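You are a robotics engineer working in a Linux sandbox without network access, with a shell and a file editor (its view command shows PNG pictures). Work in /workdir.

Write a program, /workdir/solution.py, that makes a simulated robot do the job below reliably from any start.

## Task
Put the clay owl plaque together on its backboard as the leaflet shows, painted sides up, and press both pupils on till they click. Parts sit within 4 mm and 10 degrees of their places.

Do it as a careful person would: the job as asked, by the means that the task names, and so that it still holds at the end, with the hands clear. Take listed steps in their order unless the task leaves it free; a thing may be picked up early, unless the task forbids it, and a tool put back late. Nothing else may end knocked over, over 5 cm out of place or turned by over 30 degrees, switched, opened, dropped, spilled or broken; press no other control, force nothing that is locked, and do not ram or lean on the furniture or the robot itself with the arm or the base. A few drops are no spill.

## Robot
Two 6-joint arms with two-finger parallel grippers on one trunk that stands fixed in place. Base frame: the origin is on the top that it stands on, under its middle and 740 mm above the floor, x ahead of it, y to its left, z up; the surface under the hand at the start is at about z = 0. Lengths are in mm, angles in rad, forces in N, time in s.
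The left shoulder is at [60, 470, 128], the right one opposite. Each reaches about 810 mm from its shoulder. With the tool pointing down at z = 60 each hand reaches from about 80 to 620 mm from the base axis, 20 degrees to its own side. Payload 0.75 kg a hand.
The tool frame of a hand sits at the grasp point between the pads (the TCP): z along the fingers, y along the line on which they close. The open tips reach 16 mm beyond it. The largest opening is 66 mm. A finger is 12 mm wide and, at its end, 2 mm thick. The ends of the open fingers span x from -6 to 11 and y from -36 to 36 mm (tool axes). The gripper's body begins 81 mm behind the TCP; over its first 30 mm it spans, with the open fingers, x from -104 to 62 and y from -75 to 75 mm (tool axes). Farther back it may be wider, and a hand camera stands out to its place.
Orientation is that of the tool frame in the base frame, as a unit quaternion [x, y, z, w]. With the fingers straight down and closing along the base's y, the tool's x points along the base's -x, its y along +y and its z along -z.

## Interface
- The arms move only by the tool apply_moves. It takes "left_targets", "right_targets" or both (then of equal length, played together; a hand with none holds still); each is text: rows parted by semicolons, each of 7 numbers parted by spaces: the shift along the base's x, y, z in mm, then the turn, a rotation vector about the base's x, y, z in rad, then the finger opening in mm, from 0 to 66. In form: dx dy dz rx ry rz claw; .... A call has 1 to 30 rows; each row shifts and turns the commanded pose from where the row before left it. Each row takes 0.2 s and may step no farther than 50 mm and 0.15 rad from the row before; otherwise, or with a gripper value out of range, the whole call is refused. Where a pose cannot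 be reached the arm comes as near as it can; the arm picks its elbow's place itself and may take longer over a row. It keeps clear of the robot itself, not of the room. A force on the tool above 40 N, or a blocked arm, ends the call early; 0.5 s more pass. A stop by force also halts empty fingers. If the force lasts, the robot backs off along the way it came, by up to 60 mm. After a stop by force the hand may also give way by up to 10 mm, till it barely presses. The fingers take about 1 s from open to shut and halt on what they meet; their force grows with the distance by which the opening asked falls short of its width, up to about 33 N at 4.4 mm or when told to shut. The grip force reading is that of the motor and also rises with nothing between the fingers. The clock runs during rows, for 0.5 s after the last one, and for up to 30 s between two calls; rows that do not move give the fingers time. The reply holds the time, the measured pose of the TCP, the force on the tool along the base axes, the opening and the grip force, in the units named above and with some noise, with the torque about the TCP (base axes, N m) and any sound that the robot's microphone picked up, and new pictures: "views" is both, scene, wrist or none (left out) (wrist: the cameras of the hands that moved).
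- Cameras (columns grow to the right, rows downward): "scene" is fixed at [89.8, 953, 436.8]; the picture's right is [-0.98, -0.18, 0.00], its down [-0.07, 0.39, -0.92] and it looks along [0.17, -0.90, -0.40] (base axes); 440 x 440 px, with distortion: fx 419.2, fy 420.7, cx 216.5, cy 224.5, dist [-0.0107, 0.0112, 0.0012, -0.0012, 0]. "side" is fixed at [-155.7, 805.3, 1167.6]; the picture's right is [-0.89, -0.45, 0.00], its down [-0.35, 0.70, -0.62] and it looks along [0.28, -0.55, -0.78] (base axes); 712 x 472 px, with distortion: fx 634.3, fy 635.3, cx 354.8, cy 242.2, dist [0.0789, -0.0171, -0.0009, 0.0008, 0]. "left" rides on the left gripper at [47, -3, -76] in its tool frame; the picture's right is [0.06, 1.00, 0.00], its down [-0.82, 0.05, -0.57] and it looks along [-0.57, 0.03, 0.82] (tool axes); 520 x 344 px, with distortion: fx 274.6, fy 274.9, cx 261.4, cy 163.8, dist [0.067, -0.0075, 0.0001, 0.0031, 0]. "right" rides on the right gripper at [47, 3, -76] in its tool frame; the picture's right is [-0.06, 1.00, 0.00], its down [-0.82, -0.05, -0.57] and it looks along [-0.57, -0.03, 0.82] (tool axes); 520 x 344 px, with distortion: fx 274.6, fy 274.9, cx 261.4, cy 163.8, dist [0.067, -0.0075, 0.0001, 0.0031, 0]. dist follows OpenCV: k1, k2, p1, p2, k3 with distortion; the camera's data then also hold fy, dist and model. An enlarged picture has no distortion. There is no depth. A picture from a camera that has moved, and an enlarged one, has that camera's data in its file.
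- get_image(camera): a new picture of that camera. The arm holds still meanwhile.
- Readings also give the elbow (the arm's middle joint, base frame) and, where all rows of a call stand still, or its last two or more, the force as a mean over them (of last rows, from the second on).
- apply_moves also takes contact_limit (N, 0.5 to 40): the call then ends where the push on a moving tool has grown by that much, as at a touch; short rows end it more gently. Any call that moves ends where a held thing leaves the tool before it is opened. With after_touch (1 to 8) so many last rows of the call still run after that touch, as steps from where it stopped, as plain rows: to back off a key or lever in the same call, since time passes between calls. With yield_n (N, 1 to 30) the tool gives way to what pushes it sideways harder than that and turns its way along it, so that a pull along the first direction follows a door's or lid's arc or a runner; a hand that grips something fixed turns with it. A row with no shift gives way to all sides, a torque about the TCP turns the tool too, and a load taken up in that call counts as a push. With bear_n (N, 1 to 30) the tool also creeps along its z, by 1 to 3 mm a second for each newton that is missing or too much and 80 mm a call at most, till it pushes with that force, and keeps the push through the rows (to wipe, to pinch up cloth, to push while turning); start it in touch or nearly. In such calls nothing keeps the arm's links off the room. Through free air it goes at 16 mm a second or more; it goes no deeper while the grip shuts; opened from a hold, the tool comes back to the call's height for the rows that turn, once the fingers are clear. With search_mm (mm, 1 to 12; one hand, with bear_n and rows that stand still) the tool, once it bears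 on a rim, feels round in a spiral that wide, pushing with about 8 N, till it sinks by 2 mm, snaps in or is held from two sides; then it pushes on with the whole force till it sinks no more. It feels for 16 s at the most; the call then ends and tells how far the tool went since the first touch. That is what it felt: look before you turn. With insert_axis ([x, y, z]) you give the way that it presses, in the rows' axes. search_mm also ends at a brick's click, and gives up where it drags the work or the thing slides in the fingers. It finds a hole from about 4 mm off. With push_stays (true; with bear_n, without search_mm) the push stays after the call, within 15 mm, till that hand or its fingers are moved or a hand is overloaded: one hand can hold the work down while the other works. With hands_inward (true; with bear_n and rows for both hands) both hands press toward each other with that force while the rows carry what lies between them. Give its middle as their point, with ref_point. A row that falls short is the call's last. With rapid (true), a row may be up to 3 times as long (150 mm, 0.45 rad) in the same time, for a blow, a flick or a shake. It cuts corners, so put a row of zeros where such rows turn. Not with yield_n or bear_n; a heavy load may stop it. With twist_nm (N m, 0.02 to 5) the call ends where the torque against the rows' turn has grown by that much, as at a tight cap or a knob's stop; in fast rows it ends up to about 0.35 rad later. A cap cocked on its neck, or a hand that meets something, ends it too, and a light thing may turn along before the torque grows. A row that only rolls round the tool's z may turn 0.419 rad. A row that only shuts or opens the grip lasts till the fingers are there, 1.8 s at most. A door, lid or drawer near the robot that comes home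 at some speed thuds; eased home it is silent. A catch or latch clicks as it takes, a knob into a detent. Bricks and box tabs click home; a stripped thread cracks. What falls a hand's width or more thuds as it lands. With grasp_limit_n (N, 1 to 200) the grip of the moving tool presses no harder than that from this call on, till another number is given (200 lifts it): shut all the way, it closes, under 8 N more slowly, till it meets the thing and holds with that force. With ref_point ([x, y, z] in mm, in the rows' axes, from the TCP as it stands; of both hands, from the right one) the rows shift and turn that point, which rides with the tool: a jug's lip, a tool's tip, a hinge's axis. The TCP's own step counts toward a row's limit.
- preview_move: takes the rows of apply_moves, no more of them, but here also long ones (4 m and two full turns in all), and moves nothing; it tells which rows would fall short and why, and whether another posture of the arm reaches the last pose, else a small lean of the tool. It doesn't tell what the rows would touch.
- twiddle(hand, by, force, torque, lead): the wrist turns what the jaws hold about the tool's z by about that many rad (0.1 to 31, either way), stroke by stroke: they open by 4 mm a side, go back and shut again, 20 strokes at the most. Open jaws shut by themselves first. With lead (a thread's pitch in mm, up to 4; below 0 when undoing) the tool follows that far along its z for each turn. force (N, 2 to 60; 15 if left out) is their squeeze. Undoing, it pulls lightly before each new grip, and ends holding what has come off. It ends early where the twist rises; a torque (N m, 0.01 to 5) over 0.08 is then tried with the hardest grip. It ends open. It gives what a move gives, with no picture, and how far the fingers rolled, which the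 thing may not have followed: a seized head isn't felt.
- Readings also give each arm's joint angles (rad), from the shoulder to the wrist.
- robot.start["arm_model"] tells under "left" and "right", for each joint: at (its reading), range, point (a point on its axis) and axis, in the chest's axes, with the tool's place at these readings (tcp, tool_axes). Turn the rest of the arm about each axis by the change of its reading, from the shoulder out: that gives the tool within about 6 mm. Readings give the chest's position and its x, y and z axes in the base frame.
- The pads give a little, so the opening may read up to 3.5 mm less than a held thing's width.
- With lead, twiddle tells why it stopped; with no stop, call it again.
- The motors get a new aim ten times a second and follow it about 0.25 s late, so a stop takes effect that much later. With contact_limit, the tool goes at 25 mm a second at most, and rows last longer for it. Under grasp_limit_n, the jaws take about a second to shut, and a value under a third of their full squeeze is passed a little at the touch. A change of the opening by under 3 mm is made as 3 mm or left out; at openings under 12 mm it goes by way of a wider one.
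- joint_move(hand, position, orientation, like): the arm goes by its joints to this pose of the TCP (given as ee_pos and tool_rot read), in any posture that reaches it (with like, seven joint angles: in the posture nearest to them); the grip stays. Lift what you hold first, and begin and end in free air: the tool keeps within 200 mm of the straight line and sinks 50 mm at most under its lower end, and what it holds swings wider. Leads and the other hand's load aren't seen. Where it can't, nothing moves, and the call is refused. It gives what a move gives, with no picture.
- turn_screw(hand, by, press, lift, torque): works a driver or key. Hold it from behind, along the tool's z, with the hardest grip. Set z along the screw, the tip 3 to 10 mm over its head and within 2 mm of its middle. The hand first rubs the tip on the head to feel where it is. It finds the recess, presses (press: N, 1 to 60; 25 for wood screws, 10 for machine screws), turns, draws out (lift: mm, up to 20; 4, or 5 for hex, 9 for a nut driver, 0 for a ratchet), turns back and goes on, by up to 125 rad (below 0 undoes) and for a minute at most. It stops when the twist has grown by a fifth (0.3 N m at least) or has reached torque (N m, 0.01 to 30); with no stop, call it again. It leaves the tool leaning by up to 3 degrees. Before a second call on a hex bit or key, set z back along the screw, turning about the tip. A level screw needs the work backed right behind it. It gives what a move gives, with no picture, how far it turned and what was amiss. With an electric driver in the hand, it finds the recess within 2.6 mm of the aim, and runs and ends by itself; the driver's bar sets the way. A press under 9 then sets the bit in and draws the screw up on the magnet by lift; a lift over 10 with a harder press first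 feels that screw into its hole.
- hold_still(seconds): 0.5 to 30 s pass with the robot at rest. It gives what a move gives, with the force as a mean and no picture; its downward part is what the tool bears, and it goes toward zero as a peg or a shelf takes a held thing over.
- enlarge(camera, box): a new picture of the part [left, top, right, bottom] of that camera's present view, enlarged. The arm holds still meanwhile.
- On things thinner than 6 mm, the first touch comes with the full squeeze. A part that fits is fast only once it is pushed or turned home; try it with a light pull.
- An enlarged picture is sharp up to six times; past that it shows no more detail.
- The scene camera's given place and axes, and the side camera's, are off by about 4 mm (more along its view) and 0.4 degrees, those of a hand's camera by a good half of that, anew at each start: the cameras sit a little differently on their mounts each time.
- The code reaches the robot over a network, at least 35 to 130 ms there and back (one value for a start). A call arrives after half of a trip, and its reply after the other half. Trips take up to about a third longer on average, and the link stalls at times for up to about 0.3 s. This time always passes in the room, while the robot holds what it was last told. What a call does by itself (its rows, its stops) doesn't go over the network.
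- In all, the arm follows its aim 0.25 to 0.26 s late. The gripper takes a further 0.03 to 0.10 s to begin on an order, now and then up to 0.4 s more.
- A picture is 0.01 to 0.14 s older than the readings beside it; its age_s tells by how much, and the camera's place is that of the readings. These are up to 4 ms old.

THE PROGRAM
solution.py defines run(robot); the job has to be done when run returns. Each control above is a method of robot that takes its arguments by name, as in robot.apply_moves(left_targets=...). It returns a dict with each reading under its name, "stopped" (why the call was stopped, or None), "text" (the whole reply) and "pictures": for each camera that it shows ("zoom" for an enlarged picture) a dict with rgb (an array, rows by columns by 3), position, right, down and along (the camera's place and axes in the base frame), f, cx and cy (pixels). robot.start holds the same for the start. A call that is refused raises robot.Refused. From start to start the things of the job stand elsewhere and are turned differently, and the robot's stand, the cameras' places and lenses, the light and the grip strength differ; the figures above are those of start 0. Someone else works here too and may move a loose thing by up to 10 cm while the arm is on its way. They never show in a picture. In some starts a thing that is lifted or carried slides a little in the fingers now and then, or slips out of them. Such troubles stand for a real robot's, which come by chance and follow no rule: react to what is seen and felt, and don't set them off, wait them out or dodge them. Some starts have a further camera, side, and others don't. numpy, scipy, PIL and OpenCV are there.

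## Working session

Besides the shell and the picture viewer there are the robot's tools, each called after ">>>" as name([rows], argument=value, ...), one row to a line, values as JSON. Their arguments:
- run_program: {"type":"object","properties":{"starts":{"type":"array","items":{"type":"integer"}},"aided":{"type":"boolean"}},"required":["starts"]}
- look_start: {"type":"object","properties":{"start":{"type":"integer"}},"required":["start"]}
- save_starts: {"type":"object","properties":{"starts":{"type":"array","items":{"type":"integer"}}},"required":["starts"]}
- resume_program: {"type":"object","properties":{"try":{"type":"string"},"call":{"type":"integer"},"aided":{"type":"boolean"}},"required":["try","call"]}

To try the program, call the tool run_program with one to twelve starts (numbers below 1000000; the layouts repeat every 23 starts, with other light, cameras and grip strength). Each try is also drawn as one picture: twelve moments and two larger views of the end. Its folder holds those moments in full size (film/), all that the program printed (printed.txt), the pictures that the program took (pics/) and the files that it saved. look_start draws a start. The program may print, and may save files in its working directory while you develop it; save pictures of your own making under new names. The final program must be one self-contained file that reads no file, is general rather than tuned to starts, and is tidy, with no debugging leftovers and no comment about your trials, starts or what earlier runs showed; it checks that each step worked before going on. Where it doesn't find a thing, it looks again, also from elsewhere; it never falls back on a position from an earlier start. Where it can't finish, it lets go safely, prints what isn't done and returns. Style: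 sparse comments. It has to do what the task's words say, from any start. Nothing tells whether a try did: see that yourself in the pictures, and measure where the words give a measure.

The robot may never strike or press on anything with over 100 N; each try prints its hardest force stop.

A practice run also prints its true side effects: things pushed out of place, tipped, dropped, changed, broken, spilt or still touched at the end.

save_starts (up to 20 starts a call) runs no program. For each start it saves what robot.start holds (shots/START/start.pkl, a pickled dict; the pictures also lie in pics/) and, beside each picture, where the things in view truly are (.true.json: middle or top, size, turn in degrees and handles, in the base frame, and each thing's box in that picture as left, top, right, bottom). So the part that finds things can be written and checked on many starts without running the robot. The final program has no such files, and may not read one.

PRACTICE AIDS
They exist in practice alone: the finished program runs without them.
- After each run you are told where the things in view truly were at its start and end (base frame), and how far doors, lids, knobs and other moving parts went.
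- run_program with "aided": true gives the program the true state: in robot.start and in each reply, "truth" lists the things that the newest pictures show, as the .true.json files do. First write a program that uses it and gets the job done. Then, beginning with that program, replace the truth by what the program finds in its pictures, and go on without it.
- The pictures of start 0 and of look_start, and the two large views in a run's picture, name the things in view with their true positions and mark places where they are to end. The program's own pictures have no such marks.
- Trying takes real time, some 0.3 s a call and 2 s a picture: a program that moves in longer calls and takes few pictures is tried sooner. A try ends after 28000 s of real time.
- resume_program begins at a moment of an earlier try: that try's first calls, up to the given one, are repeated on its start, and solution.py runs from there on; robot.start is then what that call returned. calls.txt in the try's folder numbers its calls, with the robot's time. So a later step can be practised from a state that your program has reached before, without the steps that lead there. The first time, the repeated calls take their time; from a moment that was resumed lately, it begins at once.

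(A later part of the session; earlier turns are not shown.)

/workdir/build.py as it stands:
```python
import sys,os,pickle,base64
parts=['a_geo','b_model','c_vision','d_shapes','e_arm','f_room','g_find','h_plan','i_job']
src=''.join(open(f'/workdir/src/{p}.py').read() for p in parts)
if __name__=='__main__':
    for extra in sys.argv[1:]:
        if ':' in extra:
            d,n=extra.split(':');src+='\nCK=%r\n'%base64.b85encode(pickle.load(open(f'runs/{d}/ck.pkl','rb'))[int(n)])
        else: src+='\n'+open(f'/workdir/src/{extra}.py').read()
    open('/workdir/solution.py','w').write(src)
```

```bash
cd /workdir && cat src/h_plan.py src/dev.py src/x3.py t13.py
```

```text
# ---------------------------------------------------------------- planning

NEVER = np.inf
TILTS = np.array([0, 10, -10, 20, -20, 30, -30]) * DEG
HEADINGS = np.arange(24) * PI / 12
STANDOFF = pose((22, 0, -55))
HOVER = 67.0
SLACK = 5.0
Plan = collections.namedtuple("Plan", "cost piece grasp opening spot")


class Grasp:
    """A way to hold a piece: the tool's pose in the piece's frame, with the fingertips some height over its sole."""

    def __init__(self, arm, kind, grip, heading, tilt, height):
        x, y, _, self.width, *extra = grip
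        turned = aimed(0, 0, 0, heading, tilt)
        pad, low = (turned @ PADS)[:3, 3], apply(turned, blade(16))[:, 2].min()
        self.hold = pose((x - pad[0], y - pad[1], height - low)) @ turned
        self.arm, self.kind, self.tilt = arm, kind, tilt
        self.effort = 1.5 * (tilt / 0.35) ** 2 + 0.03 * norm((x, y) - kind.centre) + sum(extra) + 1.5 * (height - 2)


def grasps(arms, piece):
    kind, heights = piece.kind, (2, 5) if piece.own is FREE else (2,)
    return [Grasp(arm, kind, grip, heading, tilt, height)
            for arm, grip, tilt, height in itertools.product(arms, kind.grips, TILTS, heights)
            for heading in (HEADINGS if kind.round else (grip[2] - PI / 2, grip[2] + PI / 2))]


class Planner:
    def __init__(self, bench, room):
        self.bench, self.room, self.failed = bench, room, []

    def relief(self, place, margin, without=None):
        things = [b for b in self.bench.plaque + self.bench.loose
                  if b is not without and norm(b.T[:2, 3] - place[:2]) < b.model.radius + 150]
        return Relief.of(things, place, margin)

    def posture(self, arm, tools):
        """The cost of standing at these poses: for a stretched arm, and for passing near the room's fixtures."""
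        cost = 0.0
        for T in tools:
            if arm.strain(T, self.room.wall):
                return NEVER
            q = arm.needed(T)
            points = apply(T, np.vstack(hand_points(40))[::3] + 0.0)
            if self.room.near.gap(points) < -1:
                return NEVER
            cost = max(cost, 35 * max(0, 1.05 - q[2]) ** 2 + 4 * max(0, abs(q[5]) - 2.6) + 2 * max(0, abs(q[3]) - 0.7)
                       + 3 * (self.room.far.gap(points) < -1) + max(0, 14 - arm.leeway(q)))
        return cost + 7 * sum(a is arm and norm(between(T, tools[0]) / spread(7, 30, 7, 12)) < 1 for a, T in self.failed)

    def taking(self, grasp, T, relief):
        """The cost of taking up a piece that lies at T, and the opening to come in with."""
        tool = T @ grasp.hold
        cost = self.posture(grasp.arm, (tool, tool @ STANDOFF, raised(tool, 40)))
        if cost < NEVER:
            for extra, price in ((20, 0), (14, 0.5), (9, 2), (6, 5)):
                opening = min(round(grasp.width + extra), WIDE)
                if relief is None or relief.gap(apply(tool, np.vstack(hand_points(opening)))) > -0.5:
                    return cost + price + grasp.effort, opening
        return NEVER, WIDE

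    def drop(self, hold, width, T, relief):
        """How far above T a piece has to be let go for the fingers to stay clear."""
        points = np.vstack([hand_points(round(width + extra))[0] for extra in (0, SLACK)])
        return max(0.0, -relief.gap(apply(T @ hold, points)))

    def setting(self, arm, hold, width, T, relief):
        """The cost of setting a piece at T."""
        cost = self.posture(arm, (T @ hold, raised(T, max(HOVER - T[2, 3], 15)) @ hold))
        drop = self.drop(hold, width, T, relief) if cost < NEVER and relief else 0
        return cost + (drop / 5) ** 2 if drop < 13 else NEVER

    def seating(self, arm, kind, hold, width, T, relief):
        """The least cost of setting a piece on its seat, and the pose for it; a round piece may be turned."""
        poses = [T @ flat(0, 0, yaw) for yaw in (HEADINGS if kind.round else (0,))]
        return min(((self.setting(arm, hold, width, P, relief), P) for P in poses), key=lambda c: c[0])

    def choose(self, piece, T):
        """The best grasp, its opening, and where to set the piece down for the other hand if no grasp does it all."""
        options = grasps(self.bench.arms, piece)
        here, there = self.relief(piece.place, 2, piece), self.relief(T[:3, 3], 0.8, piece)
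        take, opening = np.array([self.taking(g, piece.T, here) for g in options]).T
        costs = {}
        for g in options:
            key = (g.arm, g.tilt, round(g.hold[2, 3], 1)) if piece.kind.round else g
            if key not in costs:
                costs[key] = self.seating(g.arm, g.kind, g.hold, g.width, T, there)[0]
            costs[g] = costs[key]
        seat = np.array([costs[g] for g in options])
        i, spot = np.argmin(take + seat), None
        cost = take[i] + seat[i]
        if cost > 12:
            first, second = np.argsort(take)[:8], np.argsort(seat + [g.effort for g in options])[:8]
            for S in self.clearings(piece):
                there = [(take[j] + self.setting(options[j].arm, options[j].hold, 0, S, None), j) for j in first]
                if min(there)[0] + 8 < cost:
                    total = 8 + min(there)[0] + min(self.taking(options[j], S, None)[0] + seat[j] for j in second)
                    if total < cost:
                        cost, i, spot = total, min(there)[1], S
        return Plan(cost, piece, options[i], opening[i], spot)

    def touches(self, piece, T):
        """Costs, arms and tool poses for putting the shut fingertips on the middle of a piece at T."""
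        relief, options = self.relief(T[:3, 3], 1, piece), []
        for arm, heading, tilt in itertools.product(self.bench.arms, HEADINGS, TILTS):
            tool = aimed(0, 0, 0, heading, tilt)
            tip = min(apply(tool, blade(16)), key=lambda p: p[2]) if tilt else apply(tool, TIP)
            tool = pose(apply(T, (*piece.kind.centre, piece.kind.top)) - tip) @ tool
            if relief.gap(apply(tool, hand_points(0)[0])) > 0:
                options.append((self.posture(arm, (tool, tool @ STANDOFF)) + (tilt / 0.35) ** 2, arm, tool))
        return sorted(options, key=lambda o: o[0])

    def pressing(self, pupil):
        """The arm and tool pose for putting the fingertips on a pupil's dome."""
        options = []
        for arm, heading, tilt in itertools.product(self.bench.arms, HEADINGS, TILTS[:5]):
            tool = aimed(0, 0, 0, heading, tilt)
            tool = pose(apply(pupil.T, (0, 0, 4)) - apply(tool, TIP + 8 * UP)) @ tool
            change = 1 if arm.parked else 0.2 * abs(arm.needed(tool)[5] - arm.q[5])
            options.append((self.posture(arm, (tool, tool @ STANDOFF)) + (tilt / 0.17) ** 2 + change, arm, tool))
        return min(options, key=lambda o: o[0])[1:]

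    def shift(self, piece):
        """A short free way along which to slide a piece that can't be taken up as it lies, and what it leads to."""
        ground, relief, ways = self.relief(piece.place, 0, piece), self.relief(piece.place, 3, piece), []
        sole = apply(piece.T, piece.kind.sole)
        options = [g for g in grasps(self.bench.arms, piece) if abs(g.tilt) in TILTS[[0, 3]]]
        for length, heading in itertools.product((20, 35, 55, 80), HEADINGS[::2]):
            way = length * rot_z(yaw_of(self.bench.board.T) + heading)[:, 0]
            passed = np.vstack([sole + t * way for t in np.linspace(0.1, 1, 10)])
            if min(ground.gap(passed), self.room.relief.gap(passed)) > min(0, ground.gap(sole)) - 2:
                T = flat(*piece.place + way[:2], yaw_of(piece.T)) @ flat(*-piece.kind.centre)
                under = -ground.gaps(apply(T, piece.kind.sole))
                cost = min(40, *(self.taking(g, raised(T, under.max()), relief)[0] for g in options))
                ways.append((cost + length / 15 + 12 * np.mean(under < under.max() - 1), way))
        return min(ways, key=lambda w: w[0], default=(NEVER, None))

    def vantages(self, place):
        """Arms and poses that show a place from three sides."""
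        options, chosen = [], []
        for arm, heading, tilt in itertools.product(self.bench.arms, HEADINGS[::2], (-0.5, -0.25, 0, 0.25)):
            T = aimed(0, 0, 0, heading, tilt)
            T = pose((*place, 25) - apply(T, (-80, 0, 90))) @ T
            if T[2, 3] > 90:
                options.append((self.posture(arm, [T]) + 2 * arm.parked + 4 * (tilt + 0.5) ** 2, arm, T))
        for cost, arm, T in sorted(options, key=lambda o: o[0]):
            if cost < NEVER and all(abs(wrap(heading_of(T) - heading_of(P))) > 1 for _, P in chosen):
                chosen.append((arm, T))
        return chosen[:3]

    def clearings(self, piece):
        """Poses for a piece on the freest parts of the table's middle."""
        relief = Relief(self.room.near.origin, self.room.near.cell, self.room.near.heights + ~self.room.bare)
        for body in self.bench.plaque + self.bench.loose:
            for corners in body.model.convex if body is not piece else ():
                relief.fill(apply(body.T, corners), 1)
        space = cv2.distanceTransform((relief.heights == 0).astype(np.uint8), cv2.DIST_L2, 5) * relief.cell
        x, y = np.moveaxis(Room.SPOTS, -1, 0)
        appeal = np.where((space > piece.kind.span + 14) & (x > 90) & (x < 480), 2000 - abs(y) + space / 2, 0)
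        for _ in range(12):
            if appeal.max() > 0:
                spot = Room.SPOTS[np.unravel_index(appeal.argmax(), appeal.shape)]
                appeal[norm(Room.SPOTS - spot, axis=-1) < 45] = 0
                yield from (flat(*spot, yaw) @ flat(*-piece.kind.centre) for yaw in HEADINGS[::2])

    def headroom(self, arm, poses):
        """How far to raise each pose so that the held piece would pass over everything even if it tipped."""
        if not arm.held:
            return np.zeros(len(poses))
        relief = Relief.of(self.bench.plaque + self.bench.loose, poses[0][:3, 3], 16, 900, 4.0)
        relief.heights = np.maximum(relief.heights, 10)
        sole = apply(inv(PADS) @ arm.held.T, arm.held.kind.sole[::5])
        points = apply(PADS, np.vstack([sole @ rot_y(tip * DEG) for tip in (-32, 32)]))
        return np.maximum(0, [4 - relief.gap(apply(T, points)) for T in poses])

    def highest(self, arm, T, lift):
        """The pose T raised by as much of lift as the arm reaches."""
        return next((raised(T, z) for z in np.arange(lift, 0, -4) if not arm.strain(raised(T, z), self.room.wall)), T)

    def route(self, arm, goal):
        """Poses from the tool to the goal that hop over what is in the way."""
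        relief = Relief(self.room.relief.origin, self.room.relief.cell, np.zeros_like(self.room.relief.heights) + 22)
        if self.bench.board:
            relief.fill(apply(self.bench.board.T, self.bench.board.model.corners), 56)
        for corners in (apply(p.T, p.model.corners) for p in self.bench.loose if p.own is FREE):
            relief.fill(corners, max(corners[:, 2].max(), 56))
        relief.heights = np.maximum(relief.widened(12).heights, self.room.near.heights)
        points = np.vstack(hand_points(WIDE))[::3]
        if arm.held:
            points = np.vstack([points, apply(arm.held.T, arm.held.model.points[::15])])
        start, routes = arm.tool, []
        for via in ((), (300, 220), (260, 120), (360, 320), (220, 260)):
            stops = [start, goal]
            if via:
                middle = arm.leg(start, goal)
                middle = middle[len(middle) // 2]
                stops.insert(1, pose((via[0], via[1] * arm.sign, middle[2, 3]), middle[:3, :3]))
            poses = [start] + [T for A, B in zip(stops, stops[1:]) for T in arm.leg(A, B)]
            way = np.r_[0, np.cumsum(norm(np.diff([T[:2, 3] for T in poses], axis=0), axis=1) + 4)]
            ramps = 0.5 * np.maximum(abs(way[:, None] - way) - 25, 0)
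            lifts = np.max(np.maximum(0, [9 - relief.gap(apply(T, points)) for T in poses]) - ramps, axis=1)
            extras = np.max(self.headroom(arm, poses) - ramps, axis=1) - lifts
            poses = [self.highest(arm, raised(T, lift), extra) for T, lift, extra in zip(poses, lifts, extras)]
            strain = sum(arm.strain(T, self.room.wall) for T in poses[2:-1])
            routes.append((100 * strain + max(0, lifts.max() - 70), len(routes), poses))
            if routes[-1][0] == 0:
                break
        poses = min(routes)[2]
        up = arm.leg(start, poses[0], 16) if poses[0][2, 3] > start[2, 3] + 1 else []
        down = arm.leg(poses[-1], goal, 16) if poses[-1][2, 3] > goal[2, 3] + 1 else []
        return up + poses[1:] + down
import pickle, time as _time, traceback, io, base64, zlib
np.set_printoptions(suppress=True,linewidth=200)
_out=[];_R=[]
def say(*w):
    if not _out: _out.append(open('say.txt','w'))
    print(_R[0].n if _R else '',*w,file=_out[0],flush=True)
class Logged:
    """development wrapper: records every call"""
    def __init__(s, robot):
        s._r=robot; s.start=robot.start; s.Refused=robot.Refused; s.n=0; _R.append(s)
        s.f=open('log.pkl','wb'); s._dump('start',{},robot.start)
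    def _dump(s,name,kw,r):
        d={k:v for k,v in r.items() if k!='pictures'}
        d['pictures']={c:{k:v for k,v in p.items() if k!='rgb'} for c,p in (r.get('pictures') or {}).items()}
        pickle.dump((s.n,name,kw,d,_time.time()),s.f); s.f.flush()
    def __getattr__(s,name):
        fn=getattr(s._r,name)
        def call(**kw):
            s.n+=1
            r=fn(**kw); s._dump(name,kw,r); return r
        return call
_update=Bench.update;_looks=[]
def _upd(s,arm,picture,*a,**k):
    if not _looks: _looks.append(open('looks.pkl','wb'))
    def state(): return [(b.kind.name,b.T,b.own,w,int(b.edges),float(b.support)) for w,l in(('board',[s.board]),('mounted',s.mounted),('loose',s.loose),('held',[arm.held])) for b in l if b]
    before=state(),s.doubt.copy(),[x.errors for x in s.arms];r=_update(s,arm,picture,*a,**k)
    pickle.dump((arm.robot.n,arm.side,arm.lens,picture.T,before,state(),a,getattr(arm,'table_tone',None)),_looks[0]);_looks[0].flush();return r
Bench.update=_upd
def _freeze(job):
    kinds={s.kind.name:s.kind for s in job.seats};kinds['backboard']=job.backboard
    ids={id(k):('kind',n) for n,k in kinds.items()}|{id(k.model):('model',n) for n,k in kinds.items()}
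    ids|={id(job.arms[0].robot):('robot',0),id(job.outlooks):('list',0)}|{id(a.reply):('list',0) for a in job.arms}
    class P(pickle.Pickler):
        def persistent_id(s,o):
            if isinstance(o,type) and globals().get(o.__name__) is o: return ('class',o.__name__)
            return ids.get(id(o))
        def reducer_override(s,o):
            if globals().get(type(o).__name__) is type(o): return object.__new__,(type(o),),vars(o)
            return NotImplemented
    f=io.BytesIO();P(f).dump(job);return zlib.compress(f.getvalue())
def _thaw(data,robot):
    kinds={s.kind.name:s.kind for st in leaflet_steps() for s in st};kinds['backboard']=backboard()
    class U(pickle.Unpickler):
        def persistent_load(s,p): return {'class':globals().get,'kind':kinds.get,'model':lambda n:kinds[n].model,'robot':lambda n:robot,'list':lambda n:[]}[p[0]](p[1])
    return U(io.BytesIO(zlib.decompress(data))).load()
_fill=Job.fill;_ck={}
def _f(s,seat):
    _ck[_R[0].n]=_freeze(s);pickle.dump(_ck,open('ck.pkl','wb'));say('== seat',s.seats.index(seat),seat.kind.name,'t',s.active.reply and s.active.reply['time'])
    return _fill(s,seat)
Job.fill=_f
CK=None
def resumed(job):
    for seat in job.seats:
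        if not job.done(seat): job.fill(seat)
    job.park(job.arms)
_run=run
def run(robot):
    robot=Logged(robot)
    try:
        if CK:
            job=_thaw(base64.b85decode(CK),robot)
            for a in job.arms:
                p=Picture(CAM|{'rgb':np.zeros((344,520,3))});p.lens=a.lens;o,a.opening=a.opening,66;job.map_outlooks(a,p);a.opening=o
            resumed(job)
        else: _run(robot)
    except Exception as e: say(traceback.format_exc());print('CRASH',repr(e))
CAM=dict(f=274.6,fy=274.9,cx=261.4,cy=163.8,dist=[0.067,-0.0075,0.0001,0.0031,0],position=[0,0,0],right=[1,0,0],down=[0,1,0],along=[0,0,1])
# forced drops over the board
_insert=Job.insert;_dropped=set();_rng=[]
def _ins(s,arm,seat,place):
    if not _rng: _rng.append(np.random.default_rng(int(abs(s.bench.board.T[0,3]*100))))
    r=_rng[0];i=s.seats.index(seat)
    if i not in _dropped:
        _dropped.add(i)
        if r.random()<0.6:
            T=place();a=r.uniform(0,2*PI);way=rot_z(a)[:,0]
            tool=pose(way*r.uniform(25,70))@raised(T,HOVER-T[2,3])@inv(arm.held.T)
            tool=s.planner.highest(arm,tool,*s.planner.headroom(arm,[tool]))
            if s.planner.posture(arm,[tool])<NEVER:
                s.go(arm,tool);s.check_hold(arm);arm.grip(WIDE);s.lift(arm,20);arm.grip(0);arm.grip(0);raise Halted('forced drop')
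    return _insert(s,arm,seat,place)
Job.insert=_ins
_fill2=Job.insist
Job.insist=lambda s,what,step,done,tries:_fill2(s,what,step,done,min(tries,14))
from lk import *
import re,lib
lib.say=lambda *a:print(*a[1:],end=' ');ims=[]
SETS={'old':(('021_start1',(65,303,305)),('021_start6',(261,)),('021_start7',(257,355,493,495,553)),('021_start8',(186,322,383))),
'new':(('024_start24',(656,671)),('024_start29',(285,288,290)),('024_start30',(798,826,828,830)),('024_start31',(511,522,524)))}
for d,ns in SETS[sys.argv[1]]:
    L=replay('runs/'+d);K=looks('runs/'+d);H={}
    for l in open(f'runs/{d}/say.txt'):
        m=re.match(r'(\d+)\s+hunt (.*) \[(.*)\]',l)
        if m: H[int(m[1])]=m[2],np.array(m[3].split(),float)
    for n in ns:
        name,place=H[max(k for k in H if k<n)];kind=KINDS[name]
        p,bs,f=scene(L,K[n]);bs=[b for b in bs if not(b.own is not None and np.allclose(b.own,FREE))]
        seat=bs[0].T@[s.T for st in leaflet_steps() for s in st if s.kind.name==name][-1]
        t=time.time();print(d,n,name,end=' ');seen=Body.seen;last=[];Body.seen=lambda s,*a:last.append(s) or seen(s,*a)
        s=find_stray(p,K[n][7],kind,f,bs,place,seat);Body.seen=seen;print(bool(s),round(time.time()-t))
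        ims.append(crop(p,[last[-1]]+f+[Body(b.model,b.T,measured=False) for b in bs],last[-1],1.7 if kind.span>20 else 4,270,240))
mont(ims,f'tmp/{sys.argv[2]}.png',6)
```

```bash
cd /workdir && (python3 t13.py new a > tmp/new.txt 2>&1 & python3 t13.py old b > tmp/old.txt 2>&1; wait); cat tmp/new.txt tmp/old.txt
```

```text
024_start24 656 eye ring [484.  -8.] 7 47 [ 0.7 -0.   0.7] 26 1.0 [0. 2.] [(np.float64(4.5), 0.65), (np.float64(3.8), 0.67)] True 5
024_start24 671 eye ring [483.  -4.] 7 45 [0.7 0.  0.7] 38 1.0 [0. 2.] [(np.float64(5.1), 0.6), (np.float64(4.4), 0.6)] True 4
024_start29 285 medium left wing [347.  -7.] 43 147 [-0.  -0.5 -0.8] 132 0.98 [-0.5  1.4] [(np.float64(5.8), 0.85), (np.float64(5.2), 0.78)] False 9
024_start29 288 medium left wing [348.  -7.] 43 147 [-0.  -0.5 -0.8] 143 0.99 [-0.5  1.4] [(np.float64(6.1), 0.88), (np.float64(4.2), 0.83)] False 8
024_start29 290 medium left wing [348.  -6.] 44 147 [-0.  -0.5 -0.8] 143 0.9 [-0.5  1.3] [(np.float64(4.7), 0.9), (np.float64(3.0), 0.83)] False 8
024_start30 798 beak [ 378. -135.] 23 89 [-0.3 -0.9  0. ] 47 1.0 [0. 2.] [(np.float64(5.3), 0.01), (np.float64(5.2), 0.01)] True 4
024_start30 826 beak [ 378. -135.] 24 92 [-0.3 -0.9 -0. ] 56 1.0 [0. 2.] [(np.float64(5.6), 0.0), (np.float64(5.5), 0.0)] True 5
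024_start30 828 beak [ 378. -138.] 24 88 [0.3 0.9 0. ] 59 1.0 [0. 2.] [(np.float64(5.7), -0.0), (np.float64(5.6), 0.0)] True 5
024_start30 830 beak [ 379. -135.] 23 89 [-0.3 -0.9  0. ] 52 1.0 [0. 2.] [(np.float64(5.5), 0.16), (np.float64(5.4), 0.0)] True 5
024_start31 511 foot [140. -91.] 10 91 [ 0.6  0.8 -0. ] 23 1.0 [0. 2.] [(np.float64(4.1), 0.37), (np.float64(4.0), 0.36)] True 5
024_start31 522 foot [138. -89.] 17 92 [-0.6 -0.8 -0. ] 13 1.0 [0. 2.] [(np.float64(3.4), 0.75), (np.float64(3.4), 0.72)] False 5
024_start31 524 foot [138. -89.] 10 88 [-0.6 -0.8  0. ] 25 0.96 [0. 2.] [(np.float64(4.0), 0.59), (np.float64(3.7), 0.6)] True 5
021_start1 65 long left wing [296.  20.] 14 1 [ 0. -0.  1.] 186 0.99 [0. 2.] [(np.float64(9.4), 0.42), (np.float64(3.4), 0.37)] True 8
021_start1 303 medium right wing [ 350. -121.] 9 26 [-0.  -0.4  0.9] 127 1.0 [0. 2.] [(np.float64(8.0), 0.7), (np.float64(1.7), 0.67)] True 9
021_start1 305 medium right wing [ 350. -121.] 9 26 [-0.  -0.4  0.9] 130 1.0 [0. 2.] [(np.float64(8.1), 0.73), (np.float64(2.0), 0.74)] True 8
021_start6 261 medium right wing [371. -67.] 14 0 [-0. -0.  1.] 140 0.99 [0. 2.] [(np.float64(8.4), 0.62), (np.float64(1.3), 0.61)] True 10
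021_start7 257 medium left wing [233.   9.] 24 0 [0. 0. 1.] 150 0.97 [0.  1.6] [(np.float64(7.9), 0.69), (np.float64(2.3), 0.7)] True 9
021_start7 355 medium breast piece [250. -57.] 24 0 [0. 0. 1.] 170 0.98 [0.  1.1] [(np.float64(8.0), 0.81), (np.float64(6.2), 0.81)] True 10
021_start7 493 foot [ 207. -136.] 25 7 [-0.1  0.   1. ] 58 0.84 [0. 2.] [(np.float64(5.0), 0.85), (np.float64(2.8), 0.82)] True 6
021_start7 495 foot [ 207. -136.] 24 3 [-0.  -0.1  1. ] 61 0.93 [0.  1.9] [(np.float64(5.7), 0.89), (np.float64(4.1), 0.85)] True 5
021_start7 553 face [ 339. -115.] 33 37 [ 0.6 -0.2  0.8] 161 0.99 [0.  1.9] [(np.float64(8.6), 0.67), (np.float64(7.3), 0.57)] True 8
021_start8 186 long breast piece [273.  -9.] 24 0 [-0. -0.  1.] 226 0.99 [0.  1.9] [(np.float64(10.0), 0.71), (np.float64(8.0), 0.71)] True 11
021_start8 322 medium left wing [317.  51.] 9 26 [0.  0.4 0.9] 127 1.0 [0. 2.] [(np.float64(8.0), 0.5), (np.float64(2.2), 0.55)] True 10
021_start8 383 medium right wing [ 333. -175.] 1 3 [0. 0. 1.] 117 0.99 [0. 2.] [(np.float64(7.8), 0.63), (np.float64(1.2), 0.64)] True 8
```

View /workdir/tmp/a.png

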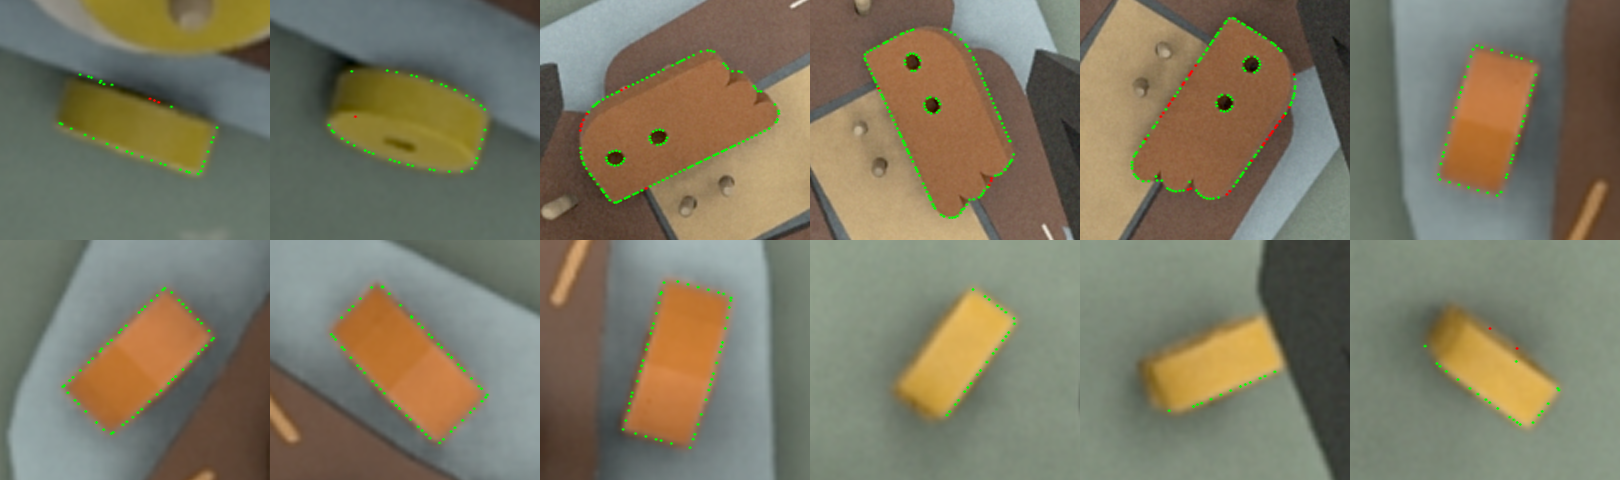

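```bash
cd /workdir && python3 build.py dev && python3 -c "import solution"
```

```text
(no output)
```

>>> run_program(starts=[26,46,47,52,27,28])

```text
start 26: the program ran to its end; ended at 1345 s after 775 calls; force stops 1, the hardest at 40 N; side effects: none; picture: runs/025_start26/film.png
truly, at the start (base frame, mm): plaque backboard middle [399.0, 44.0, 26.0], turned -95.0 degrees; long breast piece middle [162.0, 78.0, 5.0], turned -93.0 degrees; medium breast piece middle [467.0, 256.0, 5.0], turned -1.0 degrees; short breast piece middle [548.0, -268.0, 5.0], turned -174.0 degrees; long left wing middle [116.0, 210.0, 5.0], turned 164.0 degrees; medium left wing middle [222.0, 404.0, 5.0], turned -174.0 degrees; short left wing middle [236.0, 253.0, 5.0], turned -50.0 degrees; long right wing middle [360.0, -142.0, 5.0], turned -15.0 degrees; medium right wing middle [173.0, -16.0, 5.0], turned 11.0 degrees; short right wing middle [143.0, -300.0, 5.0], turned -73.0 degrees; owl head middle [496.0, 377.0, 5.0], turned -17.0 degrees; owl face middle [462.0, -169.0, 10.0], turned 130.0 degrees; owl beak middle [276.0, -150.0, 7.0], turned -180.0 degrees; eye ring middle [340.0, -266.0, 5.0], turned 94.0 degrees; eye ring middle [338.0, -317.0, 5.0], turned -76.0 degrees; clay branch middle [376.0, 355.0, 10.0], turned -88.0 degrees
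truly, at the end (base frame, mm): plaque backboard middle [401.0, 44.0, 26.0], turned -95.0 degrees; long breast piece middle [381.0, 44.0, 19.0], turned -94.0 degrees; medium breast piece middle [400.0, 44.0, 29.0], turned -96.0 degrees; short breast piece middle [419.0, 42.0, 39.0], turned -95.0 degrees; long left wing middle [396.0, 99.0, 19.0], turned -99.0 degrees; medium left wing middle [411.0, 96.0, 29.0], turned -99.0 degrees; short left wing middle [424.0, 95.0, 39.0], turned -95.0 degrees; long right wing middle [386.0, -8.0, 19.0], turned -94.0 degrees; medium right wing middle [401.0, -9.0, 29.0], turned -92.0 degrees; short right wing middle [415.0, -9.0, 39.0], turned -95.0 degrees; owl head middle [485.0, 37.0, 19.0], turned -95.0 degrees; owl face middle [475.0, 37.0, 34.0], turned -96.0 degrees; owl beak middle [460.0, 39.0, 41.0], turned -96.0 degrees; eye ring middle [477.0, 13.0, 39.0], turned -17.0 degrees; eye ring middle [481.0, 60.0, 39.0], turned -51.0 degrees; clay branch middle [307.0, 52.0, 24.0], turned -95.0 degrees
The owl is put together and both pupils have clicked.

start 46: the program ran to its end; ended at 1285 s after 778 calls; force stops 0; side effects: none; picture: runs/025_start46/film.png
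truly, at the start (base frame, mm): plaque backboard middle [372.0, 52.0, 26.0], turned -90.0 degrees; long breast piece middle [262.0, 199.0, 5.0], turned -94.0 degrees; medium breast piece middle [458.0, 232.0, 5.0], turned -99.0 degrees; short breast piece middle [455.0, -121.0, 5.0], turned 162.0 degrees; long left wing middle [220.0, 446.0, 5.0], turned -95.0 degrees; medium left wing middle [224.0, 303.0, 5.0], turned -42.0 degrees; short left wing middle [55.0, 83.0, 5.0], turned -17.0 degrees; long right wing middle [283.0, -122.0, 5.0], turned -80.0 degrees; medium right wing middle [269.0, -306.0, 5.0], turned -125.0 degrees; short right wing middle [176.0, -344.0, 5.0], turned 36.0 degrees; owl head middle [486.0, 348.0, 5.0], turned -7.0 degrees; owl face middle [519.0, -248.0, 10.0], turned 86.0 degrees; owl beak middle [134.0, -59.0, 7.0], turned -81.0 degrees; eye ring middle [233.0, -229.0, 5.0], turned 101.0 degrees; eye ring middle [136.0, 18.0, 5.0], turned -76.0 degrees; clay branch middle [362.0, 364.0, 10.0], turned -89.0 degrees
truly, at the end (base frame, mm): plaque backboard middle [373.0, 51.0, 26.0], turned -90.0 degrees; long breast piece middle [353.0, 50.0, 19.0], turned -88.0 degrees; medium breast piece middle [372.0, 51.0, 29.0], turned -90.0 degrees; short breast piece middle [390.0, 51.0, 39.0], turned -90.0 degrees; long left wing middle [363.0, 105.0, 19.0], turned -94.0 degrees; medium left wing middle [378.0, 103.0, 29.0], turned -91.0 degrees; short left wing middle [392.0, 103.0, 39.0], turned -90.0 degrees; long right wing middle [363.0, -3.0, 19.0], turned -87.0 degrees; medium right wing middle [378.0, -1.0, 29.0], turned -90.0 degrees; short right wing middle [392.0, -1.0, 39.0], turned -89.0 degrees; owl head middle [458.0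, 51.0, 19.0], turned -90.0 degrees; owl face middle [448.0, 52.0, 34.0], turned -90.0 degrees; owl beak middle [433.0, 52.0, 41.0], turned -90.0 degrees; eye ring middle [451.0, 76.0, 39.0], turned -9.0 degrees; eye ring middle [451.0, 28.0, 39.0], turned -121.0 degrees; clay branch middle [278.0, 52.0, 24.0], turned -90.0 degrees
The owl is put together and both pupils have clicked.

start 47: the program ran to its end; ended at 1125 s after 699 calls; force stops 0; side effects: none; picture: runs/025_start47/film.png
truly, at the start (base frame, mm): plaque backboard middle [335.0, -10.0, 26.0], turned -90.0 degrees; long breast piece middle [244.0, 157.0, 5.0], turned -94.0 degrees; medium breast piece middle [509.0, 222.0, 5.0], turned -177.0 degrees; short breast piece middle [524.0, -424.0, 5.0], turned 39.0 degrees; long left wing middle [269.0, 381.0, 5.0], turned 26.0 degrees; medium left wing middle [288.0, 251.0, 5.0], turned -168.0 degrees; short left wing middle [145.0, -84.0, 5.0], turned 0.0 degrees; long right wing middle [232.0, -171.0, 5.0], turned -91.0 degrees; medium right wing middle [368.0, -167.0, 5.0], turned -78.0 degrees; short right wing middle [159.0, -277.0, 5.0], turned 15.0 degrees; owl head middle [544.0, 367.0, 5.0], turned -135.0 degrees; owl face middle [446.0, -300.0, 10.0], turned -32.0 degrees; owl beak middle [241.0, -325.0, 7.0], turned -72.0 degrees; eye ring middle [298.0, -235.0, 5.0], turned -22.0 degrees; eye ring middle [336.0, -375.0, 5.0], turned 161.0 degrees; clay branch middle [392.0, 333.0, 10.0], turned -97.0 degrees
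truly, at the end (base frame, mm): plaque backboard middle [335.0, -9.0, 26.0], turned -90.0 degrees; long breast piece middle [315.0, -8.0, 19.0], turned -90.0 degrees; medium breast piece middle [334.0, -10.0, 29.0], turned -90.0 degrees; short breast piece middle [353.0, -10.0, 39.0], turned -89.0 degrees; long left wing middle [324.0, 45.0, 19.0], turned -93.0 degrees; medium left wing middle [339.0, 43.0, 29.0], turned -90.0 degrees; short left wing middle [353.0, 43.0, 39.0], turned -92.0 degrees; long right wing middle [325.0, -63.0, 19.0], turned -86.0 degrees; medium right wing middle [340.0, -62.0, 29.0], turned -86.0 degrees; short right wing middle [354.0, -62.0, 39.0], turned -89.0 degrees; owl head middle [419.0, -9.0, 19.0], turned -90.0 degrees; owl face middle [410.0, -9.0, 34.0], turned -90.0 degrees; owl beak middle [395.0, -9.0, 41.0], turned -90.0 degrees; eye ring middle [414.0, -33.0, 39.0], turned -112.0 degrees; eye ring middle [413.0, 15.0, 39.0], turned 56.0 degrees; clay branch middle [240.0, -9.0, 24.0], turned -89.0 degrees
The owl is put together and both pupils have clicked.

start 52: the program ran to its end; ended at 1246 s after 737 calls; force stops 0; side effects: none; picture: runs/025_start52/film.png
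truly, at the start (base frame, mm): plaque backboard middle [327.0, 28.0, 26.0], turned -91.0 degrees; long breast piece middle [310.0, 231.0, 5.0], turned -74.0 degrees; medium breast piece middle [456.0, 201.0, 5.0], turned 107.0 degrees; short breast piece middle [432.0, -124.0, 5.0], turned 178.0 degrees; long left wing middle [132.0, 238.0, 5.0], turned 25.0 degrees; medium left wing middle [352.0, 354.0, 5.0], turned 120.0 degrees; short left wing middle [226.0, 324.0, 5.0], turned 88.0 degrees; long right wing middle [268.0, -110.0, 5.0], turned -90.0 degrees; medium right wing middle [302.0, -231.0, 5.0], turned 95.0 degrees; short right wing middle [461.0, -228.0, 5.0], turned 83.0 degrees; owl head middle [456.0, 337.0, 5.0], turned 89.0 degrees; owl face middle [565.0, -175.0, 10.0], turned -28.0 degrees; owl beak middle [124.0, -48.0, 7.0], turned -150.0 degrees; eye ring middle [167.0, -313.0, 5.0], turned -57.0 degrees; eye ring middle [242.0, -427.0, 5.0], turned -4.0 degrees; clay branch middle [276.0, 474.0, 10.0], turned 19.0 degrees
truly, at the end (base frame, mm): plaque backboard middle [327.0, 28.0, 26.0], turned -91.0 degrees; long breast piece middle [307.0, 27.0, 19.0], turned -89.0 degrees; medium breast piece middle [326.0, 28.0, 29.0], turned -91.0 degrees; short breast piece middle [345.0, 28.0, 39.0], turned -91.0 degrees; long left wing middle [319.0, 83.0, 19.0], turned -95.0 degrees; medium left wing middle [333.0, 81.0, 29.0], turned -92.0 degrees; short left wing middle [346.0, 80.0, 39.0], turned -92.0 degrees; long right wing middle [315.0, -24.0, 19.0], turned -90.0 degrees; medium right wing middle [330.0, -24.0, 29.0], turned -89.0 degrees; short right wing middle [345.0, -25.0, 39.0], turned -91.0 degrees; owl head middle [412.0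, 26.0, 19.0], turned -91.0 degrees; owl face middle [402.0, 26.0, 34.0], turned -92.0 degrees; owl beak middle [387.0, 27.0, 41.0], turned -92.0 degrees; eye ring middle [406.0, 2.0, 39.0], turned -147.0 degrees; eye ring middle [406.0, 50.0, 39.0], turned 158.0 degrees; clay branch middle [232.0, 30.0, 24.0], turned -91.0 degrees
The owl is put together and both pupils have clicked.

start 27: the program ran to its end; ended at 1358 s after 767 calls; force stops 0; side effects: none; picture: runs/025_start27/film.png
truly, at the start (base frame, mm): plaque backboard middle [340.0, 41.0, 26.0], turned 90.0 degrees; long breast piece middle [219.0, 213.0, 5.0], turned -111.0 degrees; medium breast piece middle [417.0, 195.0, 5.0], turned -79.0 degrees; short breast piece middle [301.0, -146.0, 5.0], turned 78.0 degrees; long left wing middle [222.0, 465.0, 5.0], turned -79.0 degrees; medium left wing middle [258.0, 347.0, 5.0], turned -88.0 degrees; short left wing middle [75.0, 320.0, 5.0], turned -167.0 degrees; long right wing middle [76.0, -208.0, 5.0], turned 78.0 degrees; medium right wing middle [159.0, -111.0, 5.0], turned 78.0 degrees; short right wing middle [124.0, -288.0, 5.0], turned -131.0 degrees; owl head middle [529.0, 348.0, 5.0], turned -47.0 degrees; owl face middle [370.0, -234.0, 10.0], turned -173.0 degrees; owl beak middle [318.0, -347.0, 7.0], turned -67.0 degrees; eye ring middle [210.0, -299.0, 5.0], turned -75.0 degrees; eye ring middle [236.0, -161.0, 5.0], turned -99.0 degrees; clay branch middle [379.0, 368.0, 10.0], turned -83.0 degrees
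truly, at the end (base frame, mm): plaque backboard middle [340.0, 41.0, 26.0], turned 90.0 degrees; long breast piece middle [360.0, 42.0, 19.0], turned 91.0 degrees; medium breast piece middle [340.0, 41.0, 29.0], turned 89.0 degrees; short breast piece middle [322.0, 41.0, 39.0], turned 90.0 degrees; long left wing middle [350.0, -13.0, 19.0], turned 86.0 degrees; medium left wing middle [335.0, -11.0, 29.0], turned 90.0 degrees; short left wing middle [321.0, -10.0, 39.0], turned 90.0 degrees; long right wing middle [350.0, 95.0, 19.0], turned 94.0 degrees; medium right wing middle [335.0, 94.0, 29.0], turned 90.0 degrees; short right wing middle [321.0, 93.0, 39.0], turned 90.0 degrees; owl head middle [255.0, 41.0, 19.0], turned 90.0 degrees; owl face middle [265.0, 41.0, 34.0], turned 90.0 degrees; owl beak middle [280.0, 40.0, 41.0], turned 90.0 degrees; eye ring middle [261.0, 17.0, 39.0], turned 15.0 degrees; eye ring middle [261.0, 65.0, 39.0], turned 165.0 degrees; clay branch middle [435.0, 41.0, 24.0], turned 90.0 degrees
The owl is put together and both pupils have clicked.

start 28: the program ran to its end; ended at 1159 s after 714 calls; force stops 2, the hardest at 48 N; side effects: none; picture: runs/025_start28/film.png
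truly, at the start (base frame, mm): plaque backboard middle [330.0, -49.0, 26.0], turned -88.0 degrees; long breast piece middle [278.0, 97.0, 5.0], turned -90.0 degrees; medium breast piece middle [421.0, 105.0, 5.0], turned -89.0 degrees; short breast piece middle [467.0, -205.0, 5.0], turned 59.0 degrees; long left wing middle [261.0, 355.0, 5.0], turned -57.0 degrees; medium left wing middle [305.0, 216.0, 5.0], turned -16.0 degrees; short left wing middle [99.0, 0.0, 5.0], turned -54.0 degrees; long right wing middle [266.0, -216.0, 5.0], turned -88.0 degrees; medium right wing middle [327.0, -395.0, 5.0], turned 124.0 degrees; short right wing middle [222.0, -368.0, 5.0], turned -67.0 degrees; owl head middle [513.0, 310.0, 5.0], turned -33.0 degrees; owl face middle [634.0, -401.0, 10.0], turned 126.0 degrees; owl beak middle [366.0, -202.0, 7.0], turned -165.0 degrees; eye ring middle [419.0, -400.0, 5.0], turned 122.0 degrees; eye ring middle [315.0, -479.0, 5.0], turned -21.0 degrees; clay branch middle [395.0, 245.0, 10.0], turned -90.0 degrees
truly, at the end (base frame, mm): plaque backboard middle [329.0, -47.0, 26.0], turned -88.0 degrees; long breast piece middle [310.0, -48.0, 19.0], turned -88.0 degrees; medium breast piece middle [329.0, -47.0, 29.0], turned -89.0 degrees; short breast piece middle [348.0, -47.0, 39.0], turned -88.0 degrees; long left wing middle [318.0, 6.0, 19.0], turned -91.0 degrees; medium left wing middle [333.0, 6.0, 29.0], turned -91.0 degrees; short left wing middle [346.0, 6.0, 39.0], turned -88.0 degrees; long right wing middle [321.0, -100.0, 19.0], turned -87.0 degrees; medium right wing middle [337.0, -100.0, 29.0], turned -85.0 degrees; short right wing middle [351.0, -98.0, 39.0], turned -88.0 degrees; owl head middle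 [414.0, -44.0, 19.0], turned -88.0 degrees; owl face middle [405.0, -44.0, 34.0], turned -88.0 degrees; owl beak middle [390.0, -44.0, 41.0], turned -88.0 degrees; eye ring middle [409.0, -69.0, 39.0], turned -162.0 degrees; eye ring middle [407.0, -20.0, 39.0], turned 30.0 degrees; clay branch middle [235.0, -51.0, 24.0], turned -88.0 degrees
The owl is put together and both pupils have clicked.
```

```bash
cd /workdir && python3 st.py runs/025_* 2>&1 | cut -c1-200 | head -100; python3 hd.py runs/025_* | cut -c1-250; cat st.py hd.py
```

```text
## runs/025_start26
   35 SETBACK it has moved | long left wing
   599 SETBACK held like this, it can't be set on | eye ring
   700 SETBACK stopped in row 2 (left hand): the force on the tool passed its limit at 40 N ( | pupil
   718 SETBACK held like this, it can't be set on | pupil
## runs/025_start27
   39 SETBACK it has moved | long left wing
   196 sunk False drop 1.1 [ 0.9 0.1 7.2 0. -0.3 -0.1] 17.25 branch
   208 sunk False drop 2.2 [ 1.3 -1.6 9.2 -0.5 -0.5 -0. ] 14.8 branch
## runs/025_start28
   178 hold [ 1.1 -0. 2. -0.2 4.2 -0.1] 223 0.97 head
   218 sunk False drop 0.0 [ 0.8 -0.7 17.9 -0.2 -0.1 -0. ] 11.91 medium left wing
   254 hold [ 1.9 0. 1.6 -0.3 4.3 -0.3] 161 0.99 medium right wing
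   473 hold [-0.6 0.1 8.2 -0.3 -6.6 0.5] 144 0.97 short breast piece
   516 seated [-0.2 0.1 -0. -0. -0. -0. ] 88 0.47 beak
   691 SETBACK stopped in row 3 (right hand): the force on the tool passed its limit at 40 N  | pupil
   709 SETBACK stopped in row 4 (right hand): the force on the tool passed its limit at 48 N  | pupil
## runs/025_start46
   53 hold [ -0.1 0.3 -9.6 -0.4 -26.6 -0.7] 169 0.95 long left wing
   580 hold [ -6.8 0.2 0.8 -0.9 -29.4 0.6] 50 1.0 beak
   720 sunk False drop 0.0 [ 0.7 0. 5.1 1.1 -0.6 -0.1] 6.25 pupil
   750 SETBACK the hand won't settle over it | pupil
## runs/025_start47
   462 SETBACK stopped in row 6 (right hand): the held thing left the tool; the commanded pos | short breast piece
   463 dropped short breast piece [ 530. -428. 33.] | short breast piece
   465 hunt short breast piece [ 526. -424.] | short breast piece
   511 hold [ -5.6 -0.5 0.2 2.1 -26.5 -0.3] 50 1.0 beak
   513 hold [ 1.9 0.4 -0.7 0.3 1.1 0.1] 35 0.86 beak
   529 sunk False drop 0.2 [ 1.9 1. 8.4 0.9 -0.4 0.1] 13.33 beak
   530 hold [ 3.6 -0.5 -1. 5. 13.5 -5.6] 43 0.98 beak
   668 hold [-0.7 0. 2. 0. 0.1 -0. ] 32 1.0 pupil
## runs/025_start52
   229 hold [ 2.1 -0.1 1.6 0. 1.7 -0.3] 180 0.97 medium left wing
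   310 SETBACK it lies otherwise than planned for | foot
   389 hold [ 0.4 -1.9 1.4 0.7 3.6 4.7] 227 1.0 face
   400 SETBACK it isn't where it was | face
   491 hold [-2.2 0.1 0.7 -0.1 -1.3 0.9] 177 0.95 short right wing
   520 hold [ 1.7 -0. 5.1 -0.1 0.2 0.8] 182 0.99 short breast piece
runs/025_start26 [(700, 'snap'), (773, 'snap')]
runs/025_start27 [(709, 'snap'), (765, 'snap')]
runs/025_start28 [(634, 'snap'), (709, 'snap')]
runs/025_start46 [(693, 'snap'), (776, 'snap')]
runs/025_start47 [(652, 'snap'), (697, 'snap')]
runs/025_start52 [(685, 'snap'), (735, 'snap')]
# summary of runs: only what is out of the ordinary
import sys,re,numpy as np
for d in sys.argv[1:]:
    print('##',d);seat='';tries=0;out=[];prev=None
    def put(l):
        global prev
        k=re.sub(r'^\d+','',l)
        if k!=prev: print('  ',l[:130])
        prev=k
    for l in open(d+'/say.txt'):
        l=' '.join(l.split());n=l.split()[0] if l else ''
        if '== seat' in l: seat=' '.join(l.split()[4:-2]);tries=0;continue
        m=re.match(r'(\d+) (hold|seated|sunk \w+ drop \S+) \[(.*)\] (\S+) ?([\d.]*)',l)
        if m:
            v=np.array(m[3].split(),float);nv=np.linalg.norm
            if m[2]=='hold' and (nv(v[:3])>2 or nv(v[3:])>6 or float(m[5])<0.75): put(f'{l} {seat}')
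            if m[2]=='seated' and (nv(v[:2])>1.7 or abs(v[2])>(3 if seat=='pupil' else 1.6) or nv(v[3:5])>3 or float(m[5])<0.65): put(f'{l} {seat}')
            if m[2][:4]=='sunk':
                tries+=1
                if 'False' in l and v[2]-float(m[2].split()[-1])>3: put(f'{l} {seat}')
        elif re.search('SETBACK|dropped|drag|stray|Traceback|Error|hunt|pulse|adopt|tumble',l): put(f'{l[:90]} | {seat}')
import sys;sys.path.insert(0,'src')
from kin import *
for d in sys.argv[1:]:
    print(d,[(n,r['heard']) for n,name,kw,r,t in loadlog(d) if r.get('heard')])
```

```bash
cd /workdir && awk '$1>=380 && $1<=440' runs/025_start52/say.txt | cut -c1-170; echo; awk '$1>=585 && $1<=612' runs/025_start26/say.txt | cut -c1-170;  echo; awk '$1>=680' runs/025_start26/say.txt | cut -c1-170
```

```text
380   approach 3 0.4 1.5
384   gripped 49.0 of 50 miss [ 0.5  0.2 -0.5]
386   look r []
386   hold [-0.4  0.  -0.2  0.1 -0.  -0.4] 237 1.0
389   look r []
389   hold [ 0.4 -1.9  1.4  0.7  3.6  4.7] 227 1.0
393   approach 4 0.3 1.1
397 face 1.1 left tilt -10 open 66.0 
400   lost sight of face 227
400   look l [('foot', 117, 0.74)]
400   SETBACK it isn't where it was
405   look l [('foot', 23, 0.74)]
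405   found face [ 84. 110.] 0.79 1.11
405 face 1.5 left tilt -10 open 66.0 
407   look l [('foot', 87, 0.69), ('foot', 62, 0.63)]
409   look l []
412   approach 3 0.3 1.0
417   gripped 48.7 of 50 miss [-0.9 -0.4  0.7]
419   look l []
419   hold [ 0.1  0.1 -0.4  0.5  0.2 -0. ] 188 1.0
422   look l [('long righ', 68, 0.68), ('medium ri', 55, 0.71)]
422   hold [ 0.  -0.  -0.   0.3  0.3  0.1] 184 0.99
425   look l [('medium ri', 50, 0.76)]
425   hold [ 0.  -0.  -0.  -0.   0.1 -0. ] 181 1.0
429   approach 4 0.6 -0.0
436   sunk True drop 0.5 [ 0.2 -0.5  1.3 -0.   0.1  0.1] 5.86
437   look l [('long left', 32, 0.59)]
437   hold [-0.1  0.1  0.  -0.4 -0.4 -0. ] 176 1.0

586   look r [('long left', 52, 0.67), ('long righ', 19, 0.38), ('long brea', 20, 0.4), ('head', 167, 0.77), ('medium le', 87, 0.67), ('medium ri', 34, 0.5)]
586   seated [-0.6 -0.1  0.8 -0.6 -1.1 -0. ] 76 0.97
586 == seat 16 eye ring t 1030.6
586 eye ring 10.5 right tilt -30 open 50.0 
588   look r []
590   look r []
593   approach 3 0.3 -0.2
597   gripped 28.1 of 29.8 miss [0.1 0.2 0.2]
599   look r []
599   hold [ 0.3  0.  -0.2 -0.2  0.7  0.3] 81 0.94
599   SETBACK held like this, it can't be set on
601   SETBACK held like this, it can't be set on
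605   look r []
605   hold [ 0.1  0.1 -0.3 -0.5 -0.1 -0.4] 78 0.99
608   approach 3 1.4 -0.0
611 eye ring 1.5 left tilt -20 open 50.0 

682   look r [('eye ring', 93, 0.72)]
682   seated [-0.2  0.3  1.8 -0.4 -0.   0. ] 61 0.97
685   look l []
688   look l []
690   approach 2 0.2 1.2
691   dome [ 0.4 -0.2  4.8] [13.88, -15.28, 3.01] 7.4
692   dome [-0.4  1.2  0.1] [10.06, -12.05, 3.1] 7.4
693   dome [-1.3  2.1 -0.4] [-8.16, 8.77, -0.12] 7.4
694   dome [-1.2  2.2 -0.8] [-3.53, 3.02, 5.7] 7.4
695   dome [-1.4  2.3 -1.1] [4.04, -4.84, 11.67] 7.4
696   dome [-1.3  2.6 -1.9] [-1.68, 1.06, 13.7] 7.8
697   dome [-1.3  2.8 -2.1] [-0.05, -0.65, 18.84] 7.8
698   dome [-1.4  3.  -2.1] [6.35, -6.63, 24.06] 7.8
699   dome [-1.3  3.  -2.2] [11.6, -12.36, 31.37] 7.8
700   SETBACK stopped in row 2 (left hand): the force on the tool passed its limit at 40 N (the readings are from after the stop); the commanded pose is now the measured 
703 == seat 18 pupil t 1221.0
703 pupil 10.6 right tilt -30 open 37.0 
707   look r []
709   look r []
711   approach 2 1.0 1.1
716   gripped 15.9 of 17 miss [0.3 1.1 0.4]
718   look r []
718   hold [ 0.3 -0.  -0.5 -0.1  0.1 -0.1] 35 1.0
718   SETBACK held like this, it can't be set on
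720   SETBACK held like this, it can't be set on
724   look r [('long righ', 122, 0.8), ('branch', 35, 0.54)]
724   hold [ 0.   0.  -0.  -0.2 -0.1  0. ] 35 1.0
728   approach 4 0.6 1.2
732 pupil 1.5 left tilt 20 open 37.0 
735   look l [('branch', 127, 0.76)]
737   look l []
738   approach 1 0.8 1.2
743   gripped 15.9 of 17 miss [-1.   1.2 -0.2]
745   look l []
745   hold [ 0.1 -0.   0.3  0.3  0.6 -0.2] 43 1.0
747   look l [('eye ring', 104, 0.79)]
747   hold [ 0.1  0.  -0.2 -0.3  0.6  0.1] 41 0.98
749   look l []
749   hold [ 0.   0.  -0.  -0.3  0.2  0.1] 39 0.95
750   approach 1 0.2 -0.5
754   sunk False drop 0.0 [ 1.   0.   2.1 -0.2 -0.   0.1] 14.66
755   look l [('short lef', 18, 0.61), ('eye ring', 89, 0.66)]
755   hold [-0.  -0.1  0.2  0.4  0.5 -0.2] 43 1.0
759   look l []
759   seated [-0.1 -0.1  2.1  0.2  0.1 -0. ] 56 0.98
761   look l [('head', 168, 0.78)]
764   look l []
767   approach 3 0.4 0.8
771   dome [ 0.9 -0.8 -0.3] [10.34, -9.29, 12.19] 7.0
772   dome [ 0.8 -0.7 -0.3] [1.36, -0.45, 11.49] 7.0
773   dome [ 0.3 -0.2 -1.3] [-3.05, 4.89, 13.71] 7.0
```

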